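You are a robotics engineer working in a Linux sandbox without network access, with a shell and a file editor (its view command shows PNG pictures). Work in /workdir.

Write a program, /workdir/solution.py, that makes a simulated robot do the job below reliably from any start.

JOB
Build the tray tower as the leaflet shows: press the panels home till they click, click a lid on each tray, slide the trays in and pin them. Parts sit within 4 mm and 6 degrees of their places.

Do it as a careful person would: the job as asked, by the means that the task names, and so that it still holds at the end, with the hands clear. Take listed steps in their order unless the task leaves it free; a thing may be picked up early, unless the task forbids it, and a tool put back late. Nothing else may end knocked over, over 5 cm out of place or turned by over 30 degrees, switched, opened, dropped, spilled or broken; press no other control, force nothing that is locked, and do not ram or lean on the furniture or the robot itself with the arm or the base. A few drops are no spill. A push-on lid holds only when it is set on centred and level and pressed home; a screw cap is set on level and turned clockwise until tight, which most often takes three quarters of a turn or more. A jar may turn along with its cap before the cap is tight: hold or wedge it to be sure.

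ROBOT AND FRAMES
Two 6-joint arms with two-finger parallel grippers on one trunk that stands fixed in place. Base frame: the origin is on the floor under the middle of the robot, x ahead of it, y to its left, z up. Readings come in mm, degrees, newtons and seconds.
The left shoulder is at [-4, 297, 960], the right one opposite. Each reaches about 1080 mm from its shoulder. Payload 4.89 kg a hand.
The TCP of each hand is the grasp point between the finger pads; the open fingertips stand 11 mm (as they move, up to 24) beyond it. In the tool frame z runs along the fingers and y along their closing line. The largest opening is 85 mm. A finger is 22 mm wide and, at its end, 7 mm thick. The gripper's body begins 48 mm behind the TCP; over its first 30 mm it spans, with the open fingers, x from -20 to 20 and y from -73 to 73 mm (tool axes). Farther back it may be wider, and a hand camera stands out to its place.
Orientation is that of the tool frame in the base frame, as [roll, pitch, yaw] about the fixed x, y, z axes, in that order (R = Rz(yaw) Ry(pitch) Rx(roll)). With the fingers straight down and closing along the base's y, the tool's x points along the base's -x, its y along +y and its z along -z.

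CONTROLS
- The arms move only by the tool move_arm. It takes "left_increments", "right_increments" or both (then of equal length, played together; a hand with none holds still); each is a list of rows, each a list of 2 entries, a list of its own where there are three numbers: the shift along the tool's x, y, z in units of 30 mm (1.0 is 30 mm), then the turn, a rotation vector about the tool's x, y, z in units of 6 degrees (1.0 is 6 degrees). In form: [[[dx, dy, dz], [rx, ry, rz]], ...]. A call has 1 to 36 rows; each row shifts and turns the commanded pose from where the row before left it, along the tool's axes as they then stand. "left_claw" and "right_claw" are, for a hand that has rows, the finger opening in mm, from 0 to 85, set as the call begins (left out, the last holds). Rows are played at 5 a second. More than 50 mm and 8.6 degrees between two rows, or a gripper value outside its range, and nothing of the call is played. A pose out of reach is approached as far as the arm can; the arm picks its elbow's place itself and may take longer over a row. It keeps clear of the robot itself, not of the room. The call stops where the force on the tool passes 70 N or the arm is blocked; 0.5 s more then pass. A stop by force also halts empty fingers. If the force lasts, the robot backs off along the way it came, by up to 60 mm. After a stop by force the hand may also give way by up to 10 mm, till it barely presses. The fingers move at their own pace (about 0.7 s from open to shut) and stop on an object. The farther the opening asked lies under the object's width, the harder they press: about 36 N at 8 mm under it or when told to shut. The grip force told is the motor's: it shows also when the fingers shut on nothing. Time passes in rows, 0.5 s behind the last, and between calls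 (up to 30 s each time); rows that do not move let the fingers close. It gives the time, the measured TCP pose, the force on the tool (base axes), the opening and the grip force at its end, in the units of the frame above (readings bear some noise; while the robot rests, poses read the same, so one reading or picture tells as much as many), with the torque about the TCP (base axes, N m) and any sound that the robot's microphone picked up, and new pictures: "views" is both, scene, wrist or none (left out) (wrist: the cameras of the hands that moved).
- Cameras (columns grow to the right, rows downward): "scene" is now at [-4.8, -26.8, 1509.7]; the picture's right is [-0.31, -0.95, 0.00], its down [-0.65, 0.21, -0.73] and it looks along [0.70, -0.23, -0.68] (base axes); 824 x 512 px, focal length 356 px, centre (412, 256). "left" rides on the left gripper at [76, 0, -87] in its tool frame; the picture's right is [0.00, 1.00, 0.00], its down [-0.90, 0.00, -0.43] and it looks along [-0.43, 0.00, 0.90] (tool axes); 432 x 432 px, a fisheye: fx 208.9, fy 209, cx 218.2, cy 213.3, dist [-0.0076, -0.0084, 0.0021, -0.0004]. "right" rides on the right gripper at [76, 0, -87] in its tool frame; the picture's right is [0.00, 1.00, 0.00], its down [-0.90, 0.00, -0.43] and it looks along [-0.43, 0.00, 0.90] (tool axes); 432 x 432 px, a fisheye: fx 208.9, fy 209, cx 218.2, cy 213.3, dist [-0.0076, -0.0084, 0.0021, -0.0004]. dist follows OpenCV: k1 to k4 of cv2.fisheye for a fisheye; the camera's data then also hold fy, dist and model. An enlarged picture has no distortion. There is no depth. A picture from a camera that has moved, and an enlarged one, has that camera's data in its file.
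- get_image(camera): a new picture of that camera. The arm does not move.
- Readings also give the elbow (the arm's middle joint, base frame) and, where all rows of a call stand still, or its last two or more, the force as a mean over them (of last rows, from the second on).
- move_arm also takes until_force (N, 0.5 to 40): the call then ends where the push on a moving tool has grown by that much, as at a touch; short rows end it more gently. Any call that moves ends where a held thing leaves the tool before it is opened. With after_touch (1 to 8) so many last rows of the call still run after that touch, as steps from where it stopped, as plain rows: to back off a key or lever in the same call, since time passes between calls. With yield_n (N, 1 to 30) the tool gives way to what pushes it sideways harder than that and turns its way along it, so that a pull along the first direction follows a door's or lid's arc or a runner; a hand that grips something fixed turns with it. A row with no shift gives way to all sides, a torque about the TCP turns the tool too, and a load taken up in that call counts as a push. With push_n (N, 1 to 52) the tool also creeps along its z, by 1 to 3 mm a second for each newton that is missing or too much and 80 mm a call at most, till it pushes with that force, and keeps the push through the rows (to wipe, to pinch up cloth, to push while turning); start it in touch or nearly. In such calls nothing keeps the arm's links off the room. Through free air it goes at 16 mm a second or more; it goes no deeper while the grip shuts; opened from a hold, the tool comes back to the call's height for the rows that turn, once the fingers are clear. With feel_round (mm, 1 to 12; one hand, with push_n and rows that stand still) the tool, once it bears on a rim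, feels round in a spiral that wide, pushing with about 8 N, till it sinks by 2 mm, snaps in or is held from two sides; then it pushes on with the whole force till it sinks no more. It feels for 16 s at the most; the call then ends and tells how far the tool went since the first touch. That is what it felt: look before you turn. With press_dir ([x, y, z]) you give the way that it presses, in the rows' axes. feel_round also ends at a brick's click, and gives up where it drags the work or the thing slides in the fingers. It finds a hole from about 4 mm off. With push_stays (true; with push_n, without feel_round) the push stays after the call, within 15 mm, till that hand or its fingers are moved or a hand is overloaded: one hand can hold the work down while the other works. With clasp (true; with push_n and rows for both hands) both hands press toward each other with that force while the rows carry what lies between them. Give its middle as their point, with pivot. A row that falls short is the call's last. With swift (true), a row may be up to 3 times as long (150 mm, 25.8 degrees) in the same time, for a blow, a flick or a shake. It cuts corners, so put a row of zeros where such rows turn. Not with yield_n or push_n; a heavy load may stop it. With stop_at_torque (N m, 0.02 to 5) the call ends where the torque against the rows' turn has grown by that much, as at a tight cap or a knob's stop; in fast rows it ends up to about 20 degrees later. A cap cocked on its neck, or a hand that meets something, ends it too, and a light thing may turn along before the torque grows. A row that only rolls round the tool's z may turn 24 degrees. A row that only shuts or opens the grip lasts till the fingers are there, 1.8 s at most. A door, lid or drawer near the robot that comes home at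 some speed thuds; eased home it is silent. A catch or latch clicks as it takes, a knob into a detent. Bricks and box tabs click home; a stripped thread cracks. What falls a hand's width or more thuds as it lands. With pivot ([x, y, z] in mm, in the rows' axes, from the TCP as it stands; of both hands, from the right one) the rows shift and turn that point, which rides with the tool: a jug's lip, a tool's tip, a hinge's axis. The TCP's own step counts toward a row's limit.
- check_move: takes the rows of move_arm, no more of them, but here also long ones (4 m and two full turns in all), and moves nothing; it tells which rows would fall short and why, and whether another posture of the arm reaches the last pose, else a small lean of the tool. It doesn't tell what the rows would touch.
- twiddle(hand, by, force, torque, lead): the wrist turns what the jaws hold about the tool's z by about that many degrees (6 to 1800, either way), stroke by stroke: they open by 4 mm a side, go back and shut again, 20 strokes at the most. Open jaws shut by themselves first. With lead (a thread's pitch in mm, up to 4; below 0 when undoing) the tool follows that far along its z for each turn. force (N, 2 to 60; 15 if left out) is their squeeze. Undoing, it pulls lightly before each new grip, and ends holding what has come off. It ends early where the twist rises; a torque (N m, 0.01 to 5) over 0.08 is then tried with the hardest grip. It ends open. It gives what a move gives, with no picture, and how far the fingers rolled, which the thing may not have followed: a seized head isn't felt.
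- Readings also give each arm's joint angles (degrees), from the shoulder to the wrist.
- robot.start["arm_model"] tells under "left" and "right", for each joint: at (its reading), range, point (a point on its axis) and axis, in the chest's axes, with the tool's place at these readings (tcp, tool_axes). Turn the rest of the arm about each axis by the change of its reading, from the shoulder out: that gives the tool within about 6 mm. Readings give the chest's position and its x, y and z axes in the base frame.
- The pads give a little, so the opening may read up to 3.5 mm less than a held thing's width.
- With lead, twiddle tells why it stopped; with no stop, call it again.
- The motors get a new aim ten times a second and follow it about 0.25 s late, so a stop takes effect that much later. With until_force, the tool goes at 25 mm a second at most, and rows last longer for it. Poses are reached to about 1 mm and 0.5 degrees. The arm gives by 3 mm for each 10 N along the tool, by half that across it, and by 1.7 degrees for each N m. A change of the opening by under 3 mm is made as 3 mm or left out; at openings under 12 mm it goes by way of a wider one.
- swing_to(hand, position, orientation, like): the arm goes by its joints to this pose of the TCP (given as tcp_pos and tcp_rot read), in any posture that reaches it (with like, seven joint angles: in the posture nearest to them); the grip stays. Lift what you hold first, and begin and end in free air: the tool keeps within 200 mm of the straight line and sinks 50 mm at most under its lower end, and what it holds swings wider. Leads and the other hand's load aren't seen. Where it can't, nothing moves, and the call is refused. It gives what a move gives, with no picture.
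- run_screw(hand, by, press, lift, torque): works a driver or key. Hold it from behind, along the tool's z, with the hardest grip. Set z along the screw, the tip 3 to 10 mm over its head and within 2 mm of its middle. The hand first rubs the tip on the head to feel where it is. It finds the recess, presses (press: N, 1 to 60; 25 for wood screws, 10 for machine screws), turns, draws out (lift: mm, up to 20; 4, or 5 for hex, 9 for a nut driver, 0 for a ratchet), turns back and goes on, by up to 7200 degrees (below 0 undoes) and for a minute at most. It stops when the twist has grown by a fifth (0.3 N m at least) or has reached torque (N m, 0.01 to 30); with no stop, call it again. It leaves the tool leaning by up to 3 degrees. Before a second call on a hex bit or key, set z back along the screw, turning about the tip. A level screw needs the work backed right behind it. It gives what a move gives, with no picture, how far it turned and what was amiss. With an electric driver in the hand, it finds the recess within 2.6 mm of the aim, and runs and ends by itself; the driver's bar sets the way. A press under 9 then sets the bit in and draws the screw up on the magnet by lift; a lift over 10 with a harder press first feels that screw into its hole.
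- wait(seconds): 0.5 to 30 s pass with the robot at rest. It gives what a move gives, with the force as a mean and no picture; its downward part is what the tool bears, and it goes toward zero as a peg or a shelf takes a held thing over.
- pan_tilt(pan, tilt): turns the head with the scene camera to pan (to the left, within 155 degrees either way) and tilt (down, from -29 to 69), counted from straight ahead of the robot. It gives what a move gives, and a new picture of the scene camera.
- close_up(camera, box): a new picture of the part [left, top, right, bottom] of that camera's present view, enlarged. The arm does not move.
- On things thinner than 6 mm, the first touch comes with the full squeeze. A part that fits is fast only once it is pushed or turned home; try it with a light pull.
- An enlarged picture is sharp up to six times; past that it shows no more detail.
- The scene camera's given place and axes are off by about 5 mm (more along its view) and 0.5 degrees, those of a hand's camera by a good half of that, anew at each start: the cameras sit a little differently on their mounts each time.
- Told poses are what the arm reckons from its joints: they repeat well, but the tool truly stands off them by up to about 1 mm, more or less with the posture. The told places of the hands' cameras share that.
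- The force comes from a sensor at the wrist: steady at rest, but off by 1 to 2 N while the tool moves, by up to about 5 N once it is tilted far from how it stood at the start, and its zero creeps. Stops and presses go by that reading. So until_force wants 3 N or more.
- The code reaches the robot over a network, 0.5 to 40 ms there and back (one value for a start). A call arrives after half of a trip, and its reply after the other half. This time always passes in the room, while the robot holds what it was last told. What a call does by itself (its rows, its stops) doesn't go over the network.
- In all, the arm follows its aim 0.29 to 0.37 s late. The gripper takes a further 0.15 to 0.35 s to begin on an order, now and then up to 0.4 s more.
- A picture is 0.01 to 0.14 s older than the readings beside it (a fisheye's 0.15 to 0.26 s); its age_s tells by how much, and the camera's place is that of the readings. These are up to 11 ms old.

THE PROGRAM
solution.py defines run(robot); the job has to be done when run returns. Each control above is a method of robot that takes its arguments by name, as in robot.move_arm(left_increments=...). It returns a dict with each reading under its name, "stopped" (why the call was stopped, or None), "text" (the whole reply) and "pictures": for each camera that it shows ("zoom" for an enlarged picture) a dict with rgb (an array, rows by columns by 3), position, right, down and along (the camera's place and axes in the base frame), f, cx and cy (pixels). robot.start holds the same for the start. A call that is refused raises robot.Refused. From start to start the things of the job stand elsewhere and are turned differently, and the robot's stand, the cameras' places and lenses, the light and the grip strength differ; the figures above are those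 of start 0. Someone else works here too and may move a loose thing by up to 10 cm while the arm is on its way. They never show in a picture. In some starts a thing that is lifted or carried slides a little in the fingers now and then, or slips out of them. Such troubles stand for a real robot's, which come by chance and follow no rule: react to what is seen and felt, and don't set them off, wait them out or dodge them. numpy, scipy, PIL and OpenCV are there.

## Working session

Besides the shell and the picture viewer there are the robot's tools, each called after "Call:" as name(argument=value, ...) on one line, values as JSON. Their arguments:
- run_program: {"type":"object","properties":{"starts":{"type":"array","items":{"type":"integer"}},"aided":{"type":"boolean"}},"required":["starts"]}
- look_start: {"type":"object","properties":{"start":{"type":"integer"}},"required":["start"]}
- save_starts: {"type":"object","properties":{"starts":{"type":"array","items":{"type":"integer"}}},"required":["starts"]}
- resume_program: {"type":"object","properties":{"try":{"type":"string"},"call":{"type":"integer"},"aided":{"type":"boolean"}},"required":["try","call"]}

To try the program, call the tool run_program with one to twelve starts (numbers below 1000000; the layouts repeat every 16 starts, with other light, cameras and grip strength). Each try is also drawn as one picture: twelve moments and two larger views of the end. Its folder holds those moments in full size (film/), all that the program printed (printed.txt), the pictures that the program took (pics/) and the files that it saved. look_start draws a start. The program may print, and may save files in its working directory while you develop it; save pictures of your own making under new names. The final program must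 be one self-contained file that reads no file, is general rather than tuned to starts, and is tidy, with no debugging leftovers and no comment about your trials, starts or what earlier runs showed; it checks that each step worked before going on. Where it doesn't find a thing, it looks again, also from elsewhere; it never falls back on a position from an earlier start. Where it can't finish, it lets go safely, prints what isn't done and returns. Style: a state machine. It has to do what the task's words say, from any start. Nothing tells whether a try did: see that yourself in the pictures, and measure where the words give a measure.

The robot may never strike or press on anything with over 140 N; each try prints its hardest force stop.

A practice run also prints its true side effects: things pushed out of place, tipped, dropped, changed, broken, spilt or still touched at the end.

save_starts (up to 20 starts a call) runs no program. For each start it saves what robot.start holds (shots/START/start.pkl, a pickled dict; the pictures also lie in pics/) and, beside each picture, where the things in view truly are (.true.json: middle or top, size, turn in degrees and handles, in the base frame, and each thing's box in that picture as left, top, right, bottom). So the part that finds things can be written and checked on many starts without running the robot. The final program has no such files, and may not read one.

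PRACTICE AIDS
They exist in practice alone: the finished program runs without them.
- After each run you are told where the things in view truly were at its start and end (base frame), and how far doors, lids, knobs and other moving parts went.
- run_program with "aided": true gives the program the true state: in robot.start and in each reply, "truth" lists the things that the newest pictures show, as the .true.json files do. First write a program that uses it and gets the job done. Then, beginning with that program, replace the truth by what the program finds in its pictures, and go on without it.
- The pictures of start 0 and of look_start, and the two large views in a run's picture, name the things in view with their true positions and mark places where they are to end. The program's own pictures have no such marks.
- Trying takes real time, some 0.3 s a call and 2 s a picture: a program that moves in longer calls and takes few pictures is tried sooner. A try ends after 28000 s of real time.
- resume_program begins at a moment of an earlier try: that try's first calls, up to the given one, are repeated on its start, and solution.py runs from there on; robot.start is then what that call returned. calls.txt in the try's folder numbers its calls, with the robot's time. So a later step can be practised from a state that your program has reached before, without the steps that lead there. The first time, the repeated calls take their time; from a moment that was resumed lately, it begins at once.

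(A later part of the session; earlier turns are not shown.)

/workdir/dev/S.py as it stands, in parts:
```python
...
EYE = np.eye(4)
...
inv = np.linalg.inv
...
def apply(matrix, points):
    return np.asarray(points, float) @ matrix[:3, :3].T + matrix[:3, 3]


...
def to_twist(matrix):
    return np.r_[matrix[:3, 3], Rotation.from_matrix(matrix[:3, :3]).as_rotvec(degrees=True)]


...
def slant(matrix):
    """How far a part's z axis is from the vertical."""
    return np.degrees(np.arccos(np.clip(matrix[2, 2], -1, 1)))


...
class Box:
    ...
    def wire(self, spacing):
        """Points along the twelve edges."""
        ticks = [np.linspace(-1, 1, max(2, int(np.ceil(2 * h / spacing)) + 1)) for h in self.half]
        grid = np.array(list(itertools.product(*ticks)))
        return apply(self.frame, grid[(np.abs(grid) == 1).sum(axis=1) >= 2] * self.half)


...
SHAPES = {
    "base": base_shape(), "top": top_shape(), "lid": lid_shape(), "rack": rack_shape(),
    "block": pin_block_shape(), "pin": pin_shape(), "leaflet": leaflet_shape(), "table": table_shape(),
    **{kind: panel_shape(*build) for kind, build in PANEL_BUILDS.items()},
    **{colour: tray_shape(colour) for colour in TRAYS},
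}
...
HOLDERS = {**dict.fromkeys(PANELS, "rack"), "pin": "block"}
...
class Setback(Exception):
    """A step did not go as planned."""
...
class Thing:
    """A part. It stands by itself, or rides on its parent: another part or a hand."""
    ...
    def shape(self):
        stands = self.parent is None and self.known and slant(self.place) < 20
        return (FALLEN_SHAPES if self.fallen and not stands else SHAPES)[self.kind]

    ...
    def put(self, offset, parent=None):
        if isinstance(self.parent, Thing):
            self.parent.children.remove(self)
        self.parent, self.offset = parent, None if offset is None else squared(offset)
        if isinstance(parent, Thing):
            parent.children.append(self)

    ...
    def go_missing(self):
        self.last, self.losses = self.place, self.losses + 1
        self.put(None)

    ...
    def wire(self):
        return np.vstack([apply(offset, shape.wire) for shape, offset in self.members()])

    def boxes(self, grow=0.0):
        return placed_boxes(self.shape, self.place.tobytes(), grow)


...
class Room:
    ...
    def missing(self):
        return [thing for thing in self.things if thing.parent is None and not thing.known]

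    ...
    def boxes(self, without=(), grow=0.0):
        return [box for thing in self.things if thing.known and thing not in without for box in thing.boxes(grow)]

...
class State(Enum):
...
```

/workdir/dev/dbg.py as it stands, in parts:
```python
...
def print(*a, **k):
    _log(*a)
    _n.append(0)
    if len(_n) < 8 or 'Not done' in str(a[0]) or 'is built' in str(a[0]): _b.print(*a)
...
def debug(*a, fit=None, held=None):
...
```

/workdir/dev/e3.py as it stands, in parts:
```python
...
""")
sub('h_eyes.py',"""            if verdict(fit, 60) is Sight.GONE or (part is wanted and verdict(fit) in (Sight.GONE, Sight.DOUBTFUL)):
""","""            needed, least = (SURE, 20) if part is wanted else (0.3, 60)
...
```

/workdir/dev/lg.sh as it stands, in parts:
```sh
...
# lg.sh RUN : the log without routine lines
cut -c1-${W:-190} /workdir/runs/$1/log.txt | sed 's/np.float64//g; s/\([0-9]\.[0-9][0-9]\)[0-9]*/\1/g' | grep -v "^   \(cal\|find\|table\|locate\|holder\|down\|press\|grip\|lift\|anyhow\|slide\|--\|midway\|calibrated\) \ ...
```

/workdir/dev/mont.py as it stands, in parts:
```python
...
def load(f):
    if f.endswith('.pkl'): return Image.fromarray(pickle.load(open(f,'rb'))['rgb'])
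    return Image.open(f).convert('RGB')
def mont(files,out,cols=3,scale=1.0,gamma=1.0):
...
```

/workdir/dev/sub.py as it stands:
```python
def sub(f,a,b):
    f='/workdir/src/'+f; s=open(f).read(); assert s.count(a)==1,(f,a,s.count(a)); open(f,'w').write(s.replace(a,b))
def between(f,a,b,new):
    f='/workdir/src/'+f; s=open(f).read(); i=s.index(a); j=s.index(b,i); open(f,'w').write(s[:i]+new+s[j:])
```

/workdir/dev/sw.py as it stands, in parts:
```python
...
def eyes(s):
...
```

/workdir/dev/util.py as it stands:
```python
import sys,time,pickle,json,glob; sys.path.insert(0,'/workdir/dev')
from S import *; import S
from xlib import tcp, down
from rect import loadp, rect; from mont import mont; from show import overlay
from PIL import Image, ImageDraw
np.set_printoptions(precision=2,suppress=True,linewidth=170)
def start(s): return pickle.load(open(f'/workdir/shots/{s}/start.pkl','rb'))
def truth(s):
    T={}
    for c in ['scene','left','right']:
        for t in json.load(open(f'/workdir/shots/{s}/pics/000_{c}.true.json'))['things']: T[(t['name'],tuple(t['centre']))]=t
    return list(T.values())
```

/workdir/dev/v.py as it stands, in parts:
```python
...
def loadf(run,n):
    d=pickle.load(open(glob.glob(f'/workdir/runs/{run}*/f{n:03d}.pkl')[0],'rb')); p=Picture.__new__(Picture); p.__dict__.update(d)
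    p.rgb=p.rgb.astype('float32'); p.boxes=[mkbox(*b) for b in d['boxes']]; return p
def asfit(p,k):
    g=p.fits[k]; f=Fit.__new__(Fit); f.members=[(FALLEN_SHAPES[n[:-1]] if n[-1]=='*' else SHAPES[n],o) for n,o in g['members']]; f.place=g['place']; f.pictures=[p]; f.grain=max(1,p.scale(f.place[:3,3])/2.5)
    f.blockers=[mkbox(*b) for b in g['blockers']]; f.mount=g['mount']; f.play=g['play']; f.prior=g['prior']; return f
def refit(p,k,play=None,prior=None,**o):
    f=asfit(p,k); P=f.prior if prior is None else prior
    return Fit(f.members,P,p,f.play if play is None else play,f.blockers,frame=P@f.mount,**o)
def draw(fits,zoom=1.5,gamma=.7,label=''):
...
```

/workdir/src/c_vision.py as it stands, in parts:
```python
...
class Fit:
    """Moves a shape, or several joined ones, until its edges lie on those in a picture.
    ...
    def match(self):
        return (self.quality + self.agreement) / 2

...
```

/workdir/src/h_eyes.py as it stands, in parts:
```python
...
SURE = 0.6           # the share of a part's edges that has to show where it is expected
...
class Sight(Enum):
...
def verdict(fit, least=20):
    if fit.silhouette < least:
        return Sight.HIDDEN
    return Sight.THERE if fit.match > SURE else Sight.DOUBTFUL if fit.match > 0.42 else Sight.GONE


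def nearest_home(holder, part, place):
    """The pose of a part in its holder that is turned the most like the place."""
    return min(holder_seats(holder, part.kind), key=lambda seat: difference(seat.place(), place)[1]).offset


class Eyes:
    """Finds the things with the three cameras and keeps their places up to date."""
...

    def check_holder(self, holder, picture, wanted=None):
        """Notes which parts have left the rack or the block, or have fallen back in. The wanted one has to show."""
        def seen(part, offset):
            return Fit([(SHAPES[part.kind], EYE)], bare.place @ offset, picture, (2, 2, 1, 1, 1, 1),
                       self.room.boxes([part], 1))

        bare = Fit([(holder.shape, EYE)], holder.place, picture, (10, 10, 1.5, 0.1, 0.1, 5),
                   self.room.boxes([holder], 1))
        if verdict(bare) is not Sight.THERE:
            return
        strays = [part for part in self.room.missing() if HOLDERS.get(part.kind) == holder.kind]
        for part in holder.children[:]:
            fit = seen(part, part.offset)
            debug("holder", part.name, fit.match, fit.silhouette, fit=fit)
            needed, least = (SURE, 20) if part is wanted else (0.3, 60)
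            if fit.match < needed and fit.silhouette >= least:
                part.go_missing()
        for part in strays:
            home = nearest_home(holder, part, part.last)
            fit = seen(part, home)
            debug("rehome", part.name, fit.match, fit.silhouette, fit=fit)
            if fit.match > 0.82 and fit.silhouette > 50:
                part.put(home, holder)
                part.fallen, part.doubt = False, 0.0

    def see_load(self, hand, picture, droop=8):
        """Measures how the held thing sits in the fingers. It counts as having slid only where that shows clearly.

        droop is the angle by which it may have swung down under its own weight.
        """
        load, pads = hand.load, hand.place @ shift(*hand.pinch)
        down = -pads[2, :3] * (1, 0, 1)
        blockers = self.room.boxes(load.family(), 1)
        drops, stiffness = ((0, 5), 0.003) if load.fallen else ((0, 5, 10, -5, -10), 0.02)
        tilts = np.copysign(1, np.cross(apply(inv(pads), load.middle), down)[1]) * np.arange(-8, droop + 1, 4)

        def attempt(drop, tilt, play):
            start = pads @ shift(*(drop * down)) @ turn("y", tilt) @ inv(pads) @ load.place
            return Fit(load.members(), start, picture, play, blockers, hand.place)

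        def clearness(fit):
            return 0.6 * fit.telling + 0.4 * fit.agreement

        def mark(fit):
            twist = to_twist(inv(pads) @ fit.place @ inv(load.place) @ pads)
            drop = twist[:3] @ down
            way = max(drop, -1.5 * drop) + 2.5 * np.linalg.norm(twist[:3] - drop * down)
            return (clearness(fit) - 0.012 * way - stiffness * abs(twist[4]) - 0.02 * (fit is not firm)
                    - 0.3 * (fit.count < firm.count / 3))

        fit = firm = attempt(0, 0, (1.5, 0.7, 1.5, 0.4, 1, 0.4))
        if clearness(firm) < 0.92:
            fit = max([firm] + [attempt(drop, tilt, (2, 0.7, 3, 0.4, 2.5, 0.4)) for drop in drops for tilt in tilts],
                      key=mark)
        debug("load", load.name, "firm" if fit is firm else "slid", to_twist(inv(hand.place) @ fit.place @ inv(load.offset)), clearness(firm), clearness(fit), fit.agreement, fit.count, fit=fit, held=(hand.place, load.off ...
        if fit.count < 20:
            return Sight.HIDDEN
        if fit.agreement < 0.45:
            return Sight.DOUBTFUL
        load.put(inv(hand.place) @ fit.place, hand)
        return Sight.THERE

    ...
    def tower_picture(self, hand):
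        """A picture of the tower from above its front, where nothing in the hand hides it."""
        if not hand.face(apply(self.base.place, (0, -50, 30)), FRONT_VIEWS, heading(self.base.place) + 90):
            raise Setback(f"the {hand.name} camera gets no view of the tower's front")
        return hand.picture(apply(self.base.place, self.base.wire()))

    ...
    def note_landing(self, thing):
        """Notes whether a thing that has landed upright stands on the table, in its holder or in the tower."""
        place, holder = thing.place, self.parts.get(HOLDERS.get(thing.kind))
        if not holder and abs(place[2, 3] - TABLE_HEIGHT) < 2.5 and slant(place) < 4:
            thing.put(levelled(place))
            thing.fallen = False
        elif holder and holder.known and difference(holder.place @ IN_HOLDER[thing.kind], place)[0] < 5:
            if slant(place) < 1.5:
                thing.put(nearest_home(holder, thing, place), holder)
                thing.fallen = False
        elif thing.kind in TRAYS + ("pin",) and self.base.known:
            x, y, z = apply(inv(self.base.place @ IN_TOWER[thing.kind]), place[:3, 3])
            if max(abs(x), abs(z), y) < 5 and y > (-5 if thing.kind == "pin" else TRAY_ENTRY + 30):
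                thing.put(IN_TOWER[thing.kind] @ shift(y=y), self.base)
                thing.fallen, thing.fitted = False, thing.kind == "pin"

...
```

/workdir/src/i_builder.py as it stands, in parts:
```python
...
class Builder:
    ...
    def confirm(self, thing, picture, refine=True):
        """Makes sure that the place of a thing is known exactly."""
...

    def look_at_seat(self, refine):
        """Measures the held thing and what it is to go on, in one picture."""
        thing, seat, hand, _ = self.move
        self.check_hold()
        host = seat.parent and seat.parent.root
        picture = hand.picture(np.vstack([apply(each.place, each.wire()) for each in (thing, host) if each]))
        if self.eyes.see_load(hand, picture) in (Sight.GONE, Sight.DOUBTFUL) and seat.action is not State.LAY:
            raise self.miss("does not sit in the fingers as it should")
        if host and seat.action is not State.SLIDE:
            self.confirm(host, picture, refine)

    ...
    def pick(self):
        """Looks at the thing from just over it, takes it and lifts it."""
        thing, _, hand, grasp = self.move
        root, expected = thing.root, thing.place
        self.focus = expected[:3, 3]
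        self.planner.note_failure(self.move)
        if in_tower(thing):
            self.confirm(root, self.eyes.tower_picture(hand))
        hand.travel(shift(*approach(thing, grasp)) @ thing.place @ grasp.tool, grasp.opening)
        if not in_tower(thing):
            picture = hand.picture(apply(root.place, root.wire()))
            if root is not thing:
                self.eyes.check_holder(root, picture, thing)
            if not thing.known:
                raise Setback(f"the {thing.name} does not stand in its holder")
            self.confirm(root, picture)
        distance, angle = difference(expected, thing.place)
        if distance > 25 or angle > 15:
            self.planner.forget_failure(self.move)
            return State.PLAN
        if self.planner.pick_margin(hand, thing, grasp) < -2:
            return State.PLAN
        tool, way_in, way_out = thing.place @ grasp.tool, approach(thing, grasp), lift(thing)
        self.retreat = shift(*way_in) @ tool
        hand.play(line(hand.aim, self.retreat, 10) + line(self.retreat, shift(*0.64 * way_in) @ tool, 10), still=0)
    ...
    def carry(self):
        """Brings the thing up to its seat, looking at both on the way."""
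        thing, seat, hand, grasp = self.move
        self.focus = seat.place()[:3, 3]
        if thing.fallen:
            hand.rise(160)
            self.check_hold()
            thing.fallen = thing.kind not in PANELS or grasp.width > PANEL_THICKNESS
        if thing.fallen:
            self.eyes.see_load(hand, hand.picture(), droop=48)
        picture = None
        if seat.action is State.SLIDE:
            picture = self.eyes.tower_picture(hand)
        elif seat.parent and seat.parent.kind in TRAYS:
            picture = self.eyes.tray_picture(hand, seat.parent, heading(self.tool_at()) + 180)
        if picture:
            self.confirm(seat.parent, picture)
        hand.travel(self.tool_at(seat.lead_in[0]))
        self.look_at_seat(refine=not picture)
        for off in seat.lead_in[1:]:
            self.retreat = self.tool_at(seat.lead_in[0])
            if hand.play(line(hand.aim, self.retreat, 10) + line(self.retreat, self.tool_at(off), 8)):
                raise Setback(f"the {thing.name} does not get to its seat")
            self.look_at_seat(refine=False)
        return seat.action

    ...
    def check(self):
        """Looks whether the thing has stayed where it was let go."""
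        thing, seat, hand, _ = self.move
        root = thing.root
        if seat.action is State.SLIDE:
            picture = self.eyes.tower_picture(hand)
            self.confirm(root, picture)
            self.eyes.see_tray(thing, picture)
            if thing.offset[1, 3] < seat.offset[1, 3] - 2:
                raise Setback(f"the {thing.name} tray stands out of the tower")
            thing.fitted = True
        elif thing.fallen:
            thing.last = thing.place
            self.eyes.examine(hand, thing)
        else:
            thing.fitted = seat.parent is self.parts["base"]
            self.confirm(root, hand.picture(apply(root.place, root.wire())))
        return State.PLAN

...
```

Call:
run_program(starts=[16,19,23,28,30], aided=true)

```text
start 16: the program ran to its end; ended at 1100 s after 640 calls; force stops 0; side effects: none; picture: runs/022_start16/film.png
truly, at the start (base frame, mm): tower base middle [738.0, -205.0, 749.0], turned 90.0 degrees; green drill tray middle [726.0, -480.0, 747.0], turned -80.0 degrees; yellow drill tray middle [698.0, -318.0, 747.0], turned -88.0 degrees; red drill tray middle [711.0, -582.0, 747.0], turned 95.0 degrees; blue drill tray middle [724.0, -393.0, 747.0], turned -88.0 degrees; locking pin middle [689.0, 86.0, 815.0], turned -82.0 degrees; teal tower side middle [848.0, 133.0, 822.0], turned -85.0 degrees; tower back middle [855.0, 51.0, 822.0], turned -85.0 degrees; purple tower side middle [862.0, -31.0, 822.0], turned -85.0 degrees; tower top middle [702.0, -75.0, 754.0], turned 76.0 degrees; tray lid middle [1006.0, -549.0, 747.0], turned -2.0 degrees; tray lid middle [894.0, -189.0, 747.0], turned -97.0 degrees; tray lid middle [918.0, -521.0, 747.0], turned 163.0 degrees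; tray lid middle [900.0, -315.0, 747.0], turned -114.0 degrees; pin block middle [689.0, 86.0, 762.0], turned -82.0 degrees; panel rack middle [855.0, 51.0, 749.0], turned -85.0 degrees
truly, at the end (base frame, mm): tower base middle [745.0, -203.0, 749.0], turned -90.0 degrees; green drill tray middle [741.0, -203.0, 769.0], turned -90.0 degrees; yellow drill tray middle [741.0, -203.0, 801.0], turned -90.0 degrees; red drill tray middle [741.0, -203.0, 833.0], turned -90.0 degrees; blue drill tray middle [741.0, -203.0, 865.0], turned -89.0 degrees; locking pin middle [693.0, -204.0, 818.0], turned 124.0 degrees; teal tower side middle [755.0, -174.0, 822.0], turned -89.0 degrees; tower back middle [804.0, -203.0, 822.0], turned -90.0 degrees; purple tower side middle [756.0, -231.0, 822.0], turned -90.0 degrees; tower top middle [760.0, -203.0, 904.0], turned -90.0 degrees; tray lid middle [756.0, -203.0, 877.0], turned 91.0 degrees; tray lid middle [756.0, -202.0, 813.0], turned 90.0 degrees; tray lid middle [756.0, -203.0, 845.0], turned -90.0 degrees; tray lid middle [756.0, -203.0, 781.0], turned -90.0 degrees
pick: the lid 1 does not come up
carry: the right hand was stopped on its way: the held thing left the tool (induced)
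carry: the right hand was stopped on its way: the held thing left the tool (induced)
pick: the block is not where it was
carry: the right hand was stopped on its way: the held thing left the tool (induced)
The tray tower is built and pinned.

start 19: the program ran to its end; ended at 996 s after 599 calls; force stops 0; side effects: none; picture: runs/022_start19/film.png
truly, at the start (base frame, mm): tower base middle [748.0, -346.0, 749.0], turned -84.0 degrees; green drill tray middle [613.0, -580.0, 747.0], turned -86.0 degrees; yellow drill tray middle [583.0, -417.0, 747.0], turned -15.0 degrees; red drill tray middle [701.0, -729.0, 747.0], turned -74.0 degrees; blue drill tray middle [554.0, -700.0, 747.0], turned -9.0 degrees; locking pin middle [689.0, -82.0, 815.0], turned -62.0 degrees; teal tower side middle [808.0, -63.0, 822.0], turned -82.0 degrees; tower back middle [819.0, -145.0, 822.0], turned -82.0 degrees; purple tower side middle [830.0, -227.0, 822.0], turned -82.0 degrees; tower top middle [582.0, -188.0, 754.0], turned 6.0 degrees; tray lid middle [830.0, -553.0, 747.0], turned -69.0 degrees; tray lid middle [832.0, -461.0, 747.0], turned -85.0 degrees; tray lid middle [842.0, -681.0, 747.0], turned -60.0 degrees; tray lid middle [691.0, -470.0, 747.0], turned -79.0 degrees; pin block middle [689.0, -82.0, 762.0], turned -62.0 degrees; panel rack middle [819.0, -145.0, 749.0], turned -82.0 degrees
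truly, at the end (base frame, mm): tower base middle [754.0, -346.0, 749.0], turned -84.0 degrees; green drill tray middle [750.0, -347.0, 769.0], turned -84.0 degrees; yellow drill tray middle [750.0, -347.0, 801.0], turned -84.0 degrees; red drill tray middle [750.0, -347.0, 833.0], turned -84.0 degrees; blue drill tray middle [750.0, -348.0, 865.0], turned -84.0 degrees; locking pin middle [702.0, -352.0, 818.0], turned 177.0 degrees; teal tower side middle [761.0, -317.0, 822.0], turned -84.0 degrees; tower back middle [812.0, -341.0, 822.0], turned -84.0 degrees; purple tower side middle [767.0, -374.0, 822.0], turned -84.0 degrees; tower top middle [768.0, -345.0, 904.0], turned -84.0 degrees; tray lid middle [765.0, -346.0, 813.0], turned 96.0 degrees; tray lid middle [765.0, -346.0, 845.0], turned 96.0 degrees; tray lid middle [765.0, -346.0, 877.0], turned -84.0 degrees; tray lid middle [765.0, -346.0, 781.0], turned 96.0 degrees
pick: the yellow does not come up
carry: the right hand was stopped on its way: the held thing left the tool (induced)
carry: the pin is not held as it should be
The tray tower is built and pinned.

start 23: the program ran to its end; ended at 1008 s after 646 calls; force stops 0; side effects: none; picture: runs/022_start23/film.png
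truly, at the start (base frame, mm): tower base middle [749.0, -136.0, 749.0], turned -95.0 degrees; green drill tray middle [670.0, -446.0, 747.0], turned -91.0 degrees; yellow drill tray middle [685.0, -264.0, 747.0], turned -70.0 degrees; red drill tray middle [564.0, -534.0, 747.0], turned -92.0 degrees; blue drill tray middle [629.0, -362.0, 747.0], turned 90.0 degrees; locking pin middle [664.0, 158.0, 815.0], turned -103.0 degrees; teal tower side middle [778.0, 165.0, 822.0], turned -86.0 degrees; tower back middle [783.0, 83.0, 822.0], turned -86.0 degrees; purple tower side middle [788.0, 1.0, 822.0], turned -86.0 degrees; tower top middle [595.0, 15.0, 754.0], turned 44.0 degrees; tray lid middle [811.0, -443.0, 747.0], turned -94.0 degrees; tray lid middle [853.0, -265.0, 747.0], turned -179.0 degrees; tray lid middle [953.0, -532.0, 747.0], turned 90.0 degrees; tray lid middle [908.0, -395.0, 747.0], turned -2.0 degrees; pin block middle [664.0, 158.0, 762.0], turned -103.0 degrees; panel rack middle [783.0, 83.0, 749.0], turned -86.0 degrees
truly, at the end (base frame, mm): tower base middle [761.0, -136.0, 749.0], turned -94.0 degrees; green drill tray middle [758.0, -136.0, 769.0], turned -94.0 degrees; yellow drill tray middle [757.0, -135.0, 801.0], turned -94.0 degrees; red drill tray middle [757.0, -136.0, 833.0], turned -94.0 degrees; blue drill tray middle [757.0, -137.0, 865.0], turned -94.0 degrees; locking pin middle [665.0, 159.0, 815.0], turned -109.0 degrees; teal tower side middle [773.0, -109.0, 822.0], turned -94.0 degrees; tower back middle [820.0, -141.0, 822.0], turned -94.0 degrees; purple tower side middle [769.0, -166.0, 822.0], turned -95.0 degrees; tower top middle [776.0, -137.0, 904.0], turned -94.0 degrees; tray lid middle [772.0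, -137.0, 781.0], turned -94.0 degrees; tray lid middle [772.0, -136.0, 813.0], turned -94.0 degrees; tray lid middle [772.0, -138.0, 877.0], turned -94.0 degrees; tray lid middle [772.0, -137.0, 845.0], turned -94.0 degrees
press: the purple slides in the fingers as it is pressed
carry: the right hand was stopped on its way: the held thing left the tool (induced)
carry: the right hand was stopped on its way: the held thing left the tool (induced)
carry: the right hand was stopped on its way: the held thing left the tool (induced)
pick: the block is not where it was
pick: the block is not where it was
Not done: pin

start 28: the program ran to its end; ended at 1058 s after 630 calls; force stops 0; side effects: none; picture: runs/022_start28/film.png
truly, at the start (base frame, mm): tower base middle [786.0, -127.0, 749.0], turned -76.0 degrees; green drill tray middle [754.0, -422.0, 747.0], turned -91.0 degrees; yellow drill tray middle [679.0, -255.0, 747.0], turned 90.0 degrees; red drill tray middle [795.0, -514.0, 747.0], turned -75.0 degrees; blue drill tray middle [767.0, -333.0, 747.0], turned -85.0 degrees; locking pin middle [701.0, 119.0, 815.0], turned -76.0 degrees; teal tower side middle [839.0, 179.0, 822.0], turned -82.0 degrees; tower back middle [850.0, 97.0, 822.0], turned -82.0 degrees; purple tower side middle [862.0, 15.0, 822.0], turned -82.0 degrees; tower top middle [626.0, -30.0, 754.0], turned -86.0 degrees; tray lid middle [990.0, -505.0, 747.0], turned 2.0 degrees; tray lid middle [899.0, -257.0, 747.0], turned -105.0 degrees; tray lid middle [635.0, -412.0, 747.0], turned 170.0 degrees; tray lid middle [912.0, -359.0, 747.0], turned -10.0 degrees; pin block middle [701.0, 119.0, 762.0], turned -76.0 degrees; panel rack middle [850.0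, 97.0, 749.0], turned -82.0 degrees
truly, at the end (base frame, mm): tower base middle [792.0, -124.0, 749.0], turned -76.0 degrees; green drill tray middle [788.0, -125.0, 769.0], turned -76.0 degrees; yellow drill tray middle [788.0, -125.0, 801.0], turned -76.0 degrees; red drill tray middle [788.0, -126.0, 833.0], turned -76.0 degrees; blue drill tray middle [788.0, -125.0, 865.0], turned -77.0 degrees; locking pin middle [741.0, -137.0, 818.0], turned -34.0 degrees; teal tower side middle [794.0, -94.0, 822.0], turned -76.0 degrees; tower back middle [848.0, -110.0, 822.0], turned -76.0 degrees; purple tower side middle [808.0, -149.0, 822.0], turned -76.0 degrees; tower top middle [806.0, -120.0, 904.0], turned -76.0 degrees; tray lid middle [802.0, -121.0, 877.0], turned 104.0 degrees; tray lid middle [802.0, -121.0, 781.0], turned 104.0 degrees; tray lid middle [803.0, -122.0, 845.0], turned 104.0 degrees; tray lid middle [802.0, -121.0, 813.0], turned -76.0 degrees
pick: the lid 1 does not come up
carry: the right hand was stopped on its way: the held thing left the tool (induced)
carry: the right hand was stopped on its way: the held thing left the tool (induced)
carry: the right hand was stopped on its way: the held thing left the tool (induced)
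The tray tower is built and pinned.

start 30: the program ran to its end; ended at 870 s after 531 calls; force stops 0; side effects: none; picture: runs/022_start30/film.png
truly, at the start (base frame, mm): tower base middle [694.0, -191.0, 749.0], turned -100.0 degrees; green drill tray middle [585.0, -503.0, 747.0], turned -86.0 degrees; yellow drill tray middle [667.0, -315.0, 747.0], turned -90.0 degrees; red drill tray middle [626.0, -579.0, 747.0], turned -89.0 degrees; blue drill tray middle [616.0, -402.0, 747.0], turned 105.0 degrees; locking pin middle [650.0, 102.0, 815.0], turned -54.0 degrees; teal tower side middle [785.0, 125.0, 822.0], turned -81.0 degrees; tower back middle [799.0, 44.0, 822.0], turned -81.0 degrees; purple tower side middle [812.0, -38.0, 822.0], turned -81.0 degrees; tower top middle [625.0, -21.0, 754.0], turned -78.0 degrees; tray lid middle [809.0, -487.0, 747.0], turned -81.0 degrees; tray lid middle [845.0, -309.0, 747.0], turned -92.0 degrees; tray lid middle [769.0, -583.0, 747.0], turned -76.0 degrees; tray lid middle [771.0, -396.0, 747.0], turned -79.0 degrees; pin block middle [650.0, 102.0, 762.0], turned -54.0 degrees; panel rack middle [799.0, 44.0, 749.0], turned -81.0 degrees
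truly, at the end (base frame, mm): tower base middle [702.0, -193.0, 749.0], turned -100.0 degrees; green drill tray middle [698.0, -192.0, 769.0], turned -100.0 degrees; yellow drill tray middle [698.0, -192.0, 801.0], turned -100.0 degrees; red drill tray middle [697.0, -193.0, 833.0], turned -100.0 degrees; blue drill tray middle [698.0, -192.0, 865.0], turned -100.0 degrees; locking pin middle [652.0, -185.0, 818.0], turned -124.0 degrees; teal tower side middle [717.0, -166.0, 822.0], turned -100.0 degrees; tower back middle [759.0, -203.0, 822.0], turned -100.0 degrees; purple tower side middle [707.0, -222.0, 822.0], turned -100.0 degrees; tower top middle [716.0, -195.0, 904.0], turned -100.0 degrees; tray lid middle [712.0, -195.0, 845.0], turned -100.0 degrees; tray lid middle [713.0, -195.0, 813.0], turned -101.0 degrees; tray lid middle [713.0, -195.0, 877.0], turned 80.0 degrees; tray lid middle [713.0, -195.0, 781.0], turned 80.0 degrees
carry: the right hand was stopped on its way: the held thing left the tool (induced)
carry: the right hand was stopped on its way: the held thing left the tool (induced)
pick: the yellow is not where it was
carry: the right hand was stopped on its way: the held thing left the tool (induced)
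pick: the block is not where it was
pick: the block is not where it was
The tray tower is built and pinned.
```

```bash
cd /workdir && grep -l CRASH runs/022*/log.txt; sed -n '/DROP pin/,$p' runs/022_start23/log.txt | sed 's/np.float64//g; s/\([0-9]\.[0-9][0-9]\)[0-9]*/\1/g' | grep "pin\|block\|^[a-z]" | grep -v anyhow | cut -c1-135 | head -42
```

```text
   DROP pin 142.86 [ 668.3  137.2 1038.5]
carry: the right hand was stopped on its way: the held thing left the tool (induced)
   rehome pin 0.94 63 #84.0
   locate block [-0.71  0.21  0.77 -0.09] 0.77 0.80 74 [0.37 0.24 0.74] #84.2
   move pin base right (0, 18, 38, 0.0, False, (0, 0, 10)) 30.00 16.00 
   holder pin 0.91 64 #85.0
   locate block [ 0.55 -0.19 -1.76  0.07] 0.61 0.56 82 [0.15 0.09 0.18] #85.1
pick: the block is not where it was
   find block (array([664.45, 157.41]), (79.00)) 
   move pin base right (0, 18, 38, 0.0, False, (0, 0, 10)) 30.00 16.00 
   holder pin 0.89 63 #87.0
   locate block [ 1.06  0.2  -0.89 -1.86] 0.51 0.56 65 [0.12 0.11 0.19] #87.1
pick: the block is not where it was
   find block (array([664.27, 157.77]), (-103.09)) 
   move pin base right (0, 18, 38, 0.0, False, (0, 0, 10)) 30.00 16.00 
   holder pin 0.83 65 #89.0
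   locate block [-1.15 -0.23 -0.56  0.31] 0.55 0.55 64 [0.11 0.13 0.19] #89.1
pick: the block is not where it was
   find block (array([663.15, 157.82]), (77.40)) 
   move pin base right (0, 18, 38, 0.0, False, (0, 0, 10)) 30.00 16.00 
   holder pin 0.95 65 #91.0
   locate block [ 0.99 -1.21 -0.13 -0.27] 0.60 0.57 83 [0.09 0.14 0.17] #91.1
pick: the block is not where it was
   find block (array([663.11, 157.72]), (-12.53)) 
   move pin base right (0, 18, 38, 0.0, False, (0, 0, 10)) 30.00 16.00 
   holder pin 0.88 65 #93.0
   locate block [ 1.24  0.91 -0.8  -0.36] 0.46 0.54 65 [0.11 0.13 0.19] #93.1
pick: the block is not where it was
   find block (array([663.77, 157.61]), (-13.17)) 
   move pin base right (0, 18, 38, 0.0, False, (0, 0, 10)) 30.00 16.00 
   holder pin 0.95 65 #95.0
   locate block [ 0.18  1.13 -0.78  0.27] 0.48 0.56 64 [0.13 0.1  0.18] #95.1
pick: the block is not where it was
   find block (array([664.08, 157.63]), (-13.07)) 
   move pin base right (0, 18, 38, 0.0, False, (0, 0, 10)) 30.00 16.00 
   holder pin 0.95 64 #97.0
   locate block [ 0.19  0.82 -0.45  0.12] 0.61 0.57 83 [0.15 0.09 0.17] #97.1
pick: the block is not where it was
   find block (array([663.73, 157.53]), (-12.90)) 
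   move pin base right (0, 18, 38, 0.0, False, (0, 0, 10)) 25.22 16.00 
   holder pin 0.97 65 #99.0
   locate block [ 0.54  1.37 -0.71 -0.08] 0.59 0.59 64 [0.13 0.11 0.19] #99.1
```

```bash
cd /workdir/dev && grep -h "locate block" ../runs/019*/log.txt ../runs/017*/log.txt | awk '{print $(NF-6),$(NF-5),$(NF-4), $(NF-3)}' | tail -0; for r in ../runs/017*/ ../runs/019*/; do grep -A3 "move pin base" $r/log.txt | grep "locate block" | sed 's/.*\] \([0-9.]* [0-9.]* [0-9]*\) \[.*/\1/' | tr '\n' ';'; done; python3 - <<'EOF'
from v import *
ims=[]
for n in (85,89,93):
    p=loadf('022_start23',n); ims.append(draw([asfit(p,1)],1.0,label=str(n)))
mont(ims,'/workdir/m0.png',3)
EOF
```

```text
0.89 0.84 81;0.90 0.94 92;0.89 0.84 81;0.95 0.84 62;0.92 0.92 83;0.87 0.89 60;0.98 0.99 83;0.84 0.78 83;0.98 0.98 83;0.91 0.93 88;0.95 0.94 82;0.98 0.96 82;0.99 0.97 82;0.91 0.84 82;
```

View /workdir/m0.png

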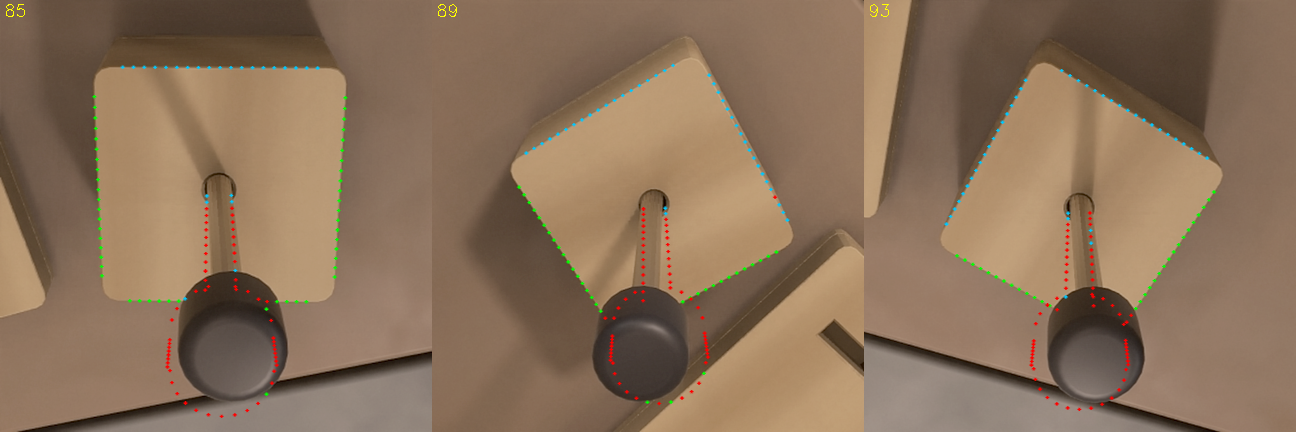

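```bash
cd /workdir/dev && cat > e4.py <<'EOF'
from sub import *
between('h_eyes.py','    def check_holder(self','    def see_load(self','''    def check_holder(self, holder, picture, wanted=None):
        """Notes which parts have left the rack or the block, or have fallen back in. The wanted one has to show."""
        bare = Fit([(holder.shape, EYE)], holder.place, picture, (10, 10, 1.5, 0.1, 0.1, 5),
                   self.room.boxes([holder], 1))
        strays = [part for part in self.room.missing() if HOLDERS.get(part.kind) == holder.kind]
        for part in holder.children + strays if verdict(bare) is Sight.THERE else ():
            home = nearest_home(holder, part, part.place if part.known else part.last)
            upright, leaning = (Fit([(SHAPES[part.kind], EYE)], bare.place @ home, picture, play,
                                    self.room.boxes([part], 1))
                                for play in ((1, 1, 1, 0.2, 0.2, 1), (1.5, 1.5, 1, 1.5, 4, 1)))
            fit = leaning if leaning.match > upright.match + 0.15 else upright
            debug("holder" if part.known else "rehome", part.name, upright.match, leaning.match, fit.silhouette, to_twist(inv(bare.place @ home) @ fit.place), fit=fit)
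            needed, least = (SURE, 20) if part is wanted else (0.3, 60)
            if not part.known:
                if fit.match > 0.8 and fit.silhouette > 50:
                    part.put(home, holder)
                    part.fallen, part.doubt = False, 0.0
            elif fit.match < needed and fit.silhouette >= least:
                part.go_missing()
            elif part is wanted:
                part.put(home if fit is upright else inv(bare.place) @ fit.place, holder)

''')
sub('h_eyes.py',"""            if slant(place) < 1.5:
                thing.put(nearest_home(holder, thing, place), holder)
                thing.fallen = False
""","""            thing.put(nearest_home(holder, thing, place), holder)
            thing.fallen = False
""")
sub('i_builder.py',"""    def look_at_seat(self""",'''    def look_down_at(self, thing):
        """Measures a thing from just over it, together with what it stands in or on."""
        root = thing.root
        picture = self.hand.picture(apply(root.place, root.wire()))
        if root.kind in HOLDERS.values():
            self.eyes.check_holder(root, picture, thing)
        if not thing.known:
            raise Setback(f"the {thing.name} does not stand in its holder")
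        self.confirm(root, picture)

    def look_at_seat(self''')
sub('i_builder.py',"""            picture = hand.picture(apply(root.place, root.wire()))
            if root is not thing:
                self.eyes.check_holder(root, picture, thing)
            if not thing.known:
                raise Setback(f"the {thing.name} does not stand in its holder")
            self.confirm(root, picture)
        distance""","""            self.look_down_at(thing)
        distance""")
sub('i_builder.py',"""        root, expected = thing.root, thing.place
""","""        expected = thing.place
""")
sub('i_builder.py',"            self.confirm(root, self.eyes.tower_picture(hand))\n","            self.confirm(thing.root, self.eyes.tower_picture(hand))\n")
sub('i_builder.py',"""        root = thing.root
        if seat.action is State.SLIDE:
            picture = self.eyes.tower_picture(hand)
            self.confirm(root, picture)
""","""        if seat.action is State.SLIDE:
            picture = self.eyes.tower_picture(hand)
            self.confirm(thing.root, picture)
""")
sub('i_builder.py',"            self.confirm(root, hand.picture(apply(root.place, root.wire())))\n","            self.look_down_at(thing)\n")
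EOF
python3 e4.py; cd ..; ./build.sh dev/dbg.py; cd dev; python3 - <<'EOF'
from v import *
import glob,re
# old holder fits: how do the two plays do?
for run in ['022_start23','021_start25','021_start21','022_start16']:
    L=open(glob.glob(f'/workdir/runs/{run}/log.txt')[0]).read().split('\n')
    for i,l in enumerate(L):
        if l.startswith('   -- PICK') :
            mv=[x for x in L[max(0,i-40):i] if x.startswith('   move')][-1].split()[1]
            for m in L[i+1:i+5]:
                g=re.match(rf'   holder {mv} ([\d.]+) (\d+) #(\d+)\.(\d+)',m)
                if g and int(g[3])<96:
                    p=loadf(run,int(g[3])); k=int(g[4])
                    a,b=(refit(p,k,pl) for pl in ((1,1,1,.2,.2,1),(1.5,1.5,1,1.5,4,1)))
                    print(run,mv,g[1],'%.2f %.2f'%(a.match,b.match),to_twist(inv(a.prior if hasattr(a,'prior') else p.fits[k]['prior'])@b.place).round(1))
EOF
sed -n '/move purple base/,/slides in the/p' ../runs/022_start23/log.txt | grep "load\|down\|press" | cut -c1-175
```

```text
022_start23 back 0.85 0.85 0.85 [ 0.  -0.1 -0.6 -0.3  0.   0.1]
022_start23 purple 0.91 0.90 0.91 [-0.1  1.2 -0.7  0.4  0.1 -0.1]
022_start23 teal 0.96 0.96 0.96 [-0.1  0.6 -0.4  0.2  0.1  0.1]
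022_start23 pin 0.94 0.92 0.94 [ 0.1 -0.  -0.   0.1 -0.2  0. ]
022_start23 pin 0.91 0.54 0.91 [ 0.4 -0.6  0.2 -1.  -1.4  0. ]
022_start23 pin 0.89 0.31 0.89 [ 0.2 -0.6  0.3 -1.  -1.3  0. ]
022_start23 pin 0.83 0.28 0.83 [-0.2  0.5 -0.7  0.9  1.4  0. ]
022_start23 pin 0.95 0.36 0.95 [ 0.1  0.2 -0.1 -0.7 -1.2 -0. ]
022_start23 pin 0.88 0.29 0.88 [ 0.5  0.2  0.2  1.3 -1.   0. ]
022_start23 pin 0.95 0.56 0.94 [ 0.2  0.4  0.1  1.3 -0.8  0. ]
021_start25 back 0.85 0.84 0.85 [ 0.2 -0.5  0.5 -0.2 -0.2  0.3]
021_start25 back 0.41 0.39 0.38 [-0.7 -0.8 -0.1  1.8 -0.4  0.1]
021_start25 purple 0.85 0.85 0.85 [ 0.1  0.7 -0.7 -0.   0.  -0.1]
021_start25 purple 0.91 0.91 0.91 [ 0.2 -0.4 -1.8  0.3  0.1  0.3]
021_start25 teal 0.95 0.94 0.95 [ 0.1  0.7 -0.9  0.   0.   0.1]
021_start25 teal 0.95 0.95 0.95 [-0.   0.8 -0.7  0.  -0.1  0.1]
021_start21 back 0.73 0.73 0.72 [-0.3 -1.7 -0.5 -0.2  0.  -0.1]
022_start16 back 0.77 0.77 0.78 [ 0.   0.3 -0.8 -0.4 -0.   0. ]
022_start16 purple 0.85 0.85 0.85 [-0.1 -0.7 -0.9 -0.1 -0.1  0.1]
022_start16 teal 0.94 0.94 0.94 [ 0.8 -0.8 -0.3 -0.2 -0.1  0.1]
022_start16 pin 0.92 0.91 0.92 [ 0.1 -0.1  0.2 -0.  -0.1 -0. ]
022_start16 pin 0.94 0.92 0.92 [ 0.  -0.1  0.3  0.5 -1.1  0. ]
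022_start16 pin 0.95 0.95 0.92 [ 1.1  0.4  0.4  0.7 -1.5 -0. ]
   load purple firm [-0.06  0.26  1.47  0.45  1.27 -0.07] 0.36 0.36 0.47 219 TRUE-prior [ 0.  -1.2 23.1] -fit [-1.5 -0.9 21.7] tilt 1 1.50 #14.0
   load purple slid [ 1.17 -0.18 11.83 -0.12 -2.89  0.12] 0.37 0.65 0.71 216 TRUE-prior [ 4.9 -0.6 19.7] -fit [ 7.3 -0.6  7.8] tilt 4 3.70 #15.0
   down [ 0.21  1.22 16.53] [1.7 0.3 8.8] 
   down [-0.45 -1.25 16.51] [ 0.8 -0.7 10.1] 
   down [-0.83  0.99 15.68] [ 0.1 -0.4  8.9] 
   down [-1.78  0.34 16.22] [ 0.8 -0.5  9.1] 
   down [ 1.05  0.75 15.83] [ 1.  -0.3  7.3] 
   down [ 0.1  -1.71 14.41] [0.9 0.8 4.9] 
   down [-0.67  2.81 12.89] [-2.1  1.   7.9] 
   down [-1.93 -0.57 13.83] [0.7 0.4 9.6] 
   down [ 2.56 -0.94 13.46] [ 0.8 -0.8  8. ] 
   down [-0.39 -4.67 14.02] [-0.1 -0.2 10.1] 
   down [-0.09  4.61 11.42] [-1.  -0.1  9.5] 
   press [ 0.03  2.11 12.43] [ -3.9   0.3 -22.1] 6.00 
   press [ 0.33  2.2  12.14] [ -4.1  -0.2 -13.2] 6.00 
   press [-0.35  2.98 12.03] [-2.2 -0.4 -4.1] 6.00 
   press [-0.53  5.43 11.32] [ 0.1 -0.5  2.7] 6.00 
   press [-0.84  8.25 11.11] [ 2.2 -0.3  9.8] 6.00 
   press [-0.76 10.11 10.42] [ 2.4 -0.6 16.8] 6.00 
   press [-0.45  9.61  5.92] [ 1.4 -1.  17.4] 6.00 
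press: the purple slides in the fingers as it is pressed
```

```bash
cd /workdir/dev && cat > e5.py <<'EOF'
from sub import *
sub('h_eyes.py',"""        drops, stiffness = ((0, 5), 0.003) if load.fallen else ((0, 5, 10, -5, -10), 0.02)
""","""        searches = [(0.92, (0, 5))] if load.fallen else [(0.92, (0, 5, 10, -5, -10)), (0.75, (15, 20, 25))]
        stiffness = 0.003 if load.fallen else 0.02
""")
sub('h_eyes.py',"""        if clearness(firm) < 0.92:
            fit = max([firm] + [attempt(drop, tilt, (2, 0.7, 3, 0.4, 2.5, 0.4)) for drop in drops for tilt in tilts],
                      key=mark)
""","""        for enough, drops in searches:
            if clearness(fit) < enough:
                fit = max([fit] + [attempt(drop, tilt, (2, 0.7, 3, 0.4, 2.5, 0.4)) for drop in drops for tilt in tilts],
                          key=mark)
""")
EOF
python3 e5.py; cd ..; ./build.sh dev/dbg.py; cd dev; cat > tload.py <<'EOF'
from v import *
import re,types
# replays see_load on logged pictures whose clearness stayed low
out=[]
S.debug=lambda *a,**k: out.append((a,k))
for path in sorted(glob.glob('/workdir/runs/01[79]*/log.txt')+glob.glob('/workdir/runs/02[12]*/log.txt')):
    run=path.split('/')[3]
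    for l in open(path):
        g=re.match(r'   load (.*) (firm|slid) \[.*?\] ([\d.]+) ([\d.]+) ([\d.]+) (\d+) TRUE-prior \[(.*?)\] -fit \[(.*?)\].*#(\d+)\.(\d+)',l)
        if not g or float(g[4])>=0.75: continue
        p=loadf(run,int(g[9])); k=int(g[10]); d=p.fits[k]; f=asfit(p,k)
        if d['members'][0][0].endswith('*'): continue
        hp,off=d['held']; hand=types.SimpleNamespace(place=hp,pinch=(0,0,10))
        t=Thing(g[1],g[1].split()[0]); t.put(off,hand); hand.load=t; t.members=lambda f=f:f.members
        e=Eyes.__new__(Eyes); e.room=types.SimpleNamespace(boxes=lambda *a,f=f:f.blockers)
        out.clear(); e.see_load(hand,p); a,kk=out[-1]; w=t.shape.middle
        mv=(apply(kk['fit'].place,w)-apply(hp@off,w))@hp[:3,:3]; tr=np.array(g[7].split(),float)
        new=(tr-mv).round(1); old=np.array(g[8].split(),float)
        print(run,g[1],'true',tr,'old miss',old,g[4],'new miss',new,'%.2f'%a[5]) if np.abs(new-old).max()>1 else print('.',end='')
EOF
python3 tload.py
```

```text
.......................022_start23 purple true [ 0.  -1.2 23.1] old miss [-1.5 -0.9 21.7] 0.36 new miss [ 0.  -0.6  0.1] 0.89
022_start23 purple true [ 4.9 -0.6 19.7] old miss [ 7.3 -0.6  7.8] 0.65 new miss [-0.3 -0.4 -0.8] 0.90
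......
```

```bash
cd /workdir && cat > dev/final.py <<'EOF'
"""final.py [out]: src without the debug calls"""
import ast,glob,sys,re,collections
src=''.join(open(f).read() for f in sorted(glob.glob('/workdir/src/*.py')))
lines=src.split('\n'); drop=set()
for n in ast.walk(ast.parse(src)):
    if isinstance(n,ast.Expr) and isinstance(n.value,ast.Call) and getattr(n.value.func,'id','')=='debug':
        drop|=set(range(n.lineno-1,n.end_lineno))
text='\n'.join(l for i,l in enumerate(lines) if i not in drop)
open(sys.argv[1] if len(sys.argv)>1 else '/workdir/solution.py','w').write(text)
tree=ast.parse(text)
for i,l in enumerate(text.split('\n')):
    if len(l)>120: print('long',len(l),l.strip()[:60])
words=collections.Counter(re.findall(r'[A-Za-z_]\w*',text))
print('once:',sorted({x for n in ast.walk(tree) for x in [getattr(n,'name',None) or (isinstance(n,ast.Name) and isinstance(n.ctx,ast.Store) and n.id) or (isinstance(n,ast.Attribute) and isinstance(n.ctx,ast.Store) and n.attr)] if x and words[x]==1}))
for f in ast.walk(tree):
    if isinstance(f,ast.FunctionDef):
        st={n.id for n in ast.walk(f) if isinstance(n,ast.Name) and isinstance(n.ctx,ast.Store)}|{a.arg for a in f.args.args}
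        ld={n.id for n in ast.walk(f) if isinstance(n,ast.Name) and isinstance(n.ctx,ast.Load)}
        if st-ld-{'_','self'}: print('unused in',f.name,st-ld-{'_','self'})
import builtins
glob_={n.id for n in ast.walk(tree) if isinstance(n,ast.Name) and isinstance(n.ctx,ast.Store)}|{getattr(n,'name',None) for n in ast.walk(tree)}|{n.asname for n in ast.walk(tree) if isinstance(n,ast.alias)}|{n.arg for n in ast.walk(tree) if isinstance(n,ast.arg)}|set(dir(builtins))
print('undefined:',{n.id for n in ast.walk(tree) if isinstance(n,ast.Name)}-glob_, len(text.split('\n')),'lines')
EOF
python3 dev/final.py /tmp/fin.py
```

```text
long 121 TINTS = {  # weights on the contrasts in R, G and B that tel
long 123 shape.edge((-half, end * y, LID_PLATE), (half, end * y, LID_
long 121 bend = np.arccos(np.clip((length ** 2 - self.upper ** 2 - se
long 121 COLOURS = {  # against the table, as logs: red over green, b
long 129 mean = cv2.blur(change, (length, 1) if axis == 0 else (1, le
long 122 rows, columns = (np.clip(np.minimum(ticks - low[i], high[i] 
long 129 signs = np.clip([finder.signs(colour) for colour in palette]
long 122 zones = [Box((0, depth), (width + 15, 2 * width), (-20, 150)
long 122 path = self.room.route(self, self.aim, goal, self.gap if gap
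long 123 lowest = min([self.aim[2, 3] - 25] + ([apply(self.load.place
long 123 grasps.append(Grasp(tool, angle, width, min(width + 14, OPEN
long 121 return [grasp for grasp in grasps + LYING_GRASPS.get(thing.k
long 121 return self.room.margin(hand, tools, grasp.opening, ignore=[
long 121 """Moves toward getting one of the things into one of the se
long 122 stays, gone = (Fit(base.members(), base.place @ shift(y=back
long 122 """Checks all that the hand's camera shows round a point, fr
long 130 places = swarm.poses(4) + [shift(z=-drop) @ thing.last for d
long 127 pictures = [hand.picture() for _ in itertools.islice(self.ci
long 134 first = self.link.robot.start if not tries else self.link.ca
long 134 if self.misses >= MOST_MISSES or self.planner.seat_margin(ha
long 125 if thing.kind == "back" and self.gone_in()[2] < 4:   # its f
once: ['check', 'numpy', 'press', 'slide', 'thread']
unused in guesses {'score'}
unused in rise {'margin'}
unused in thread {'stopped'}
undefined: set() 2528 lines
```

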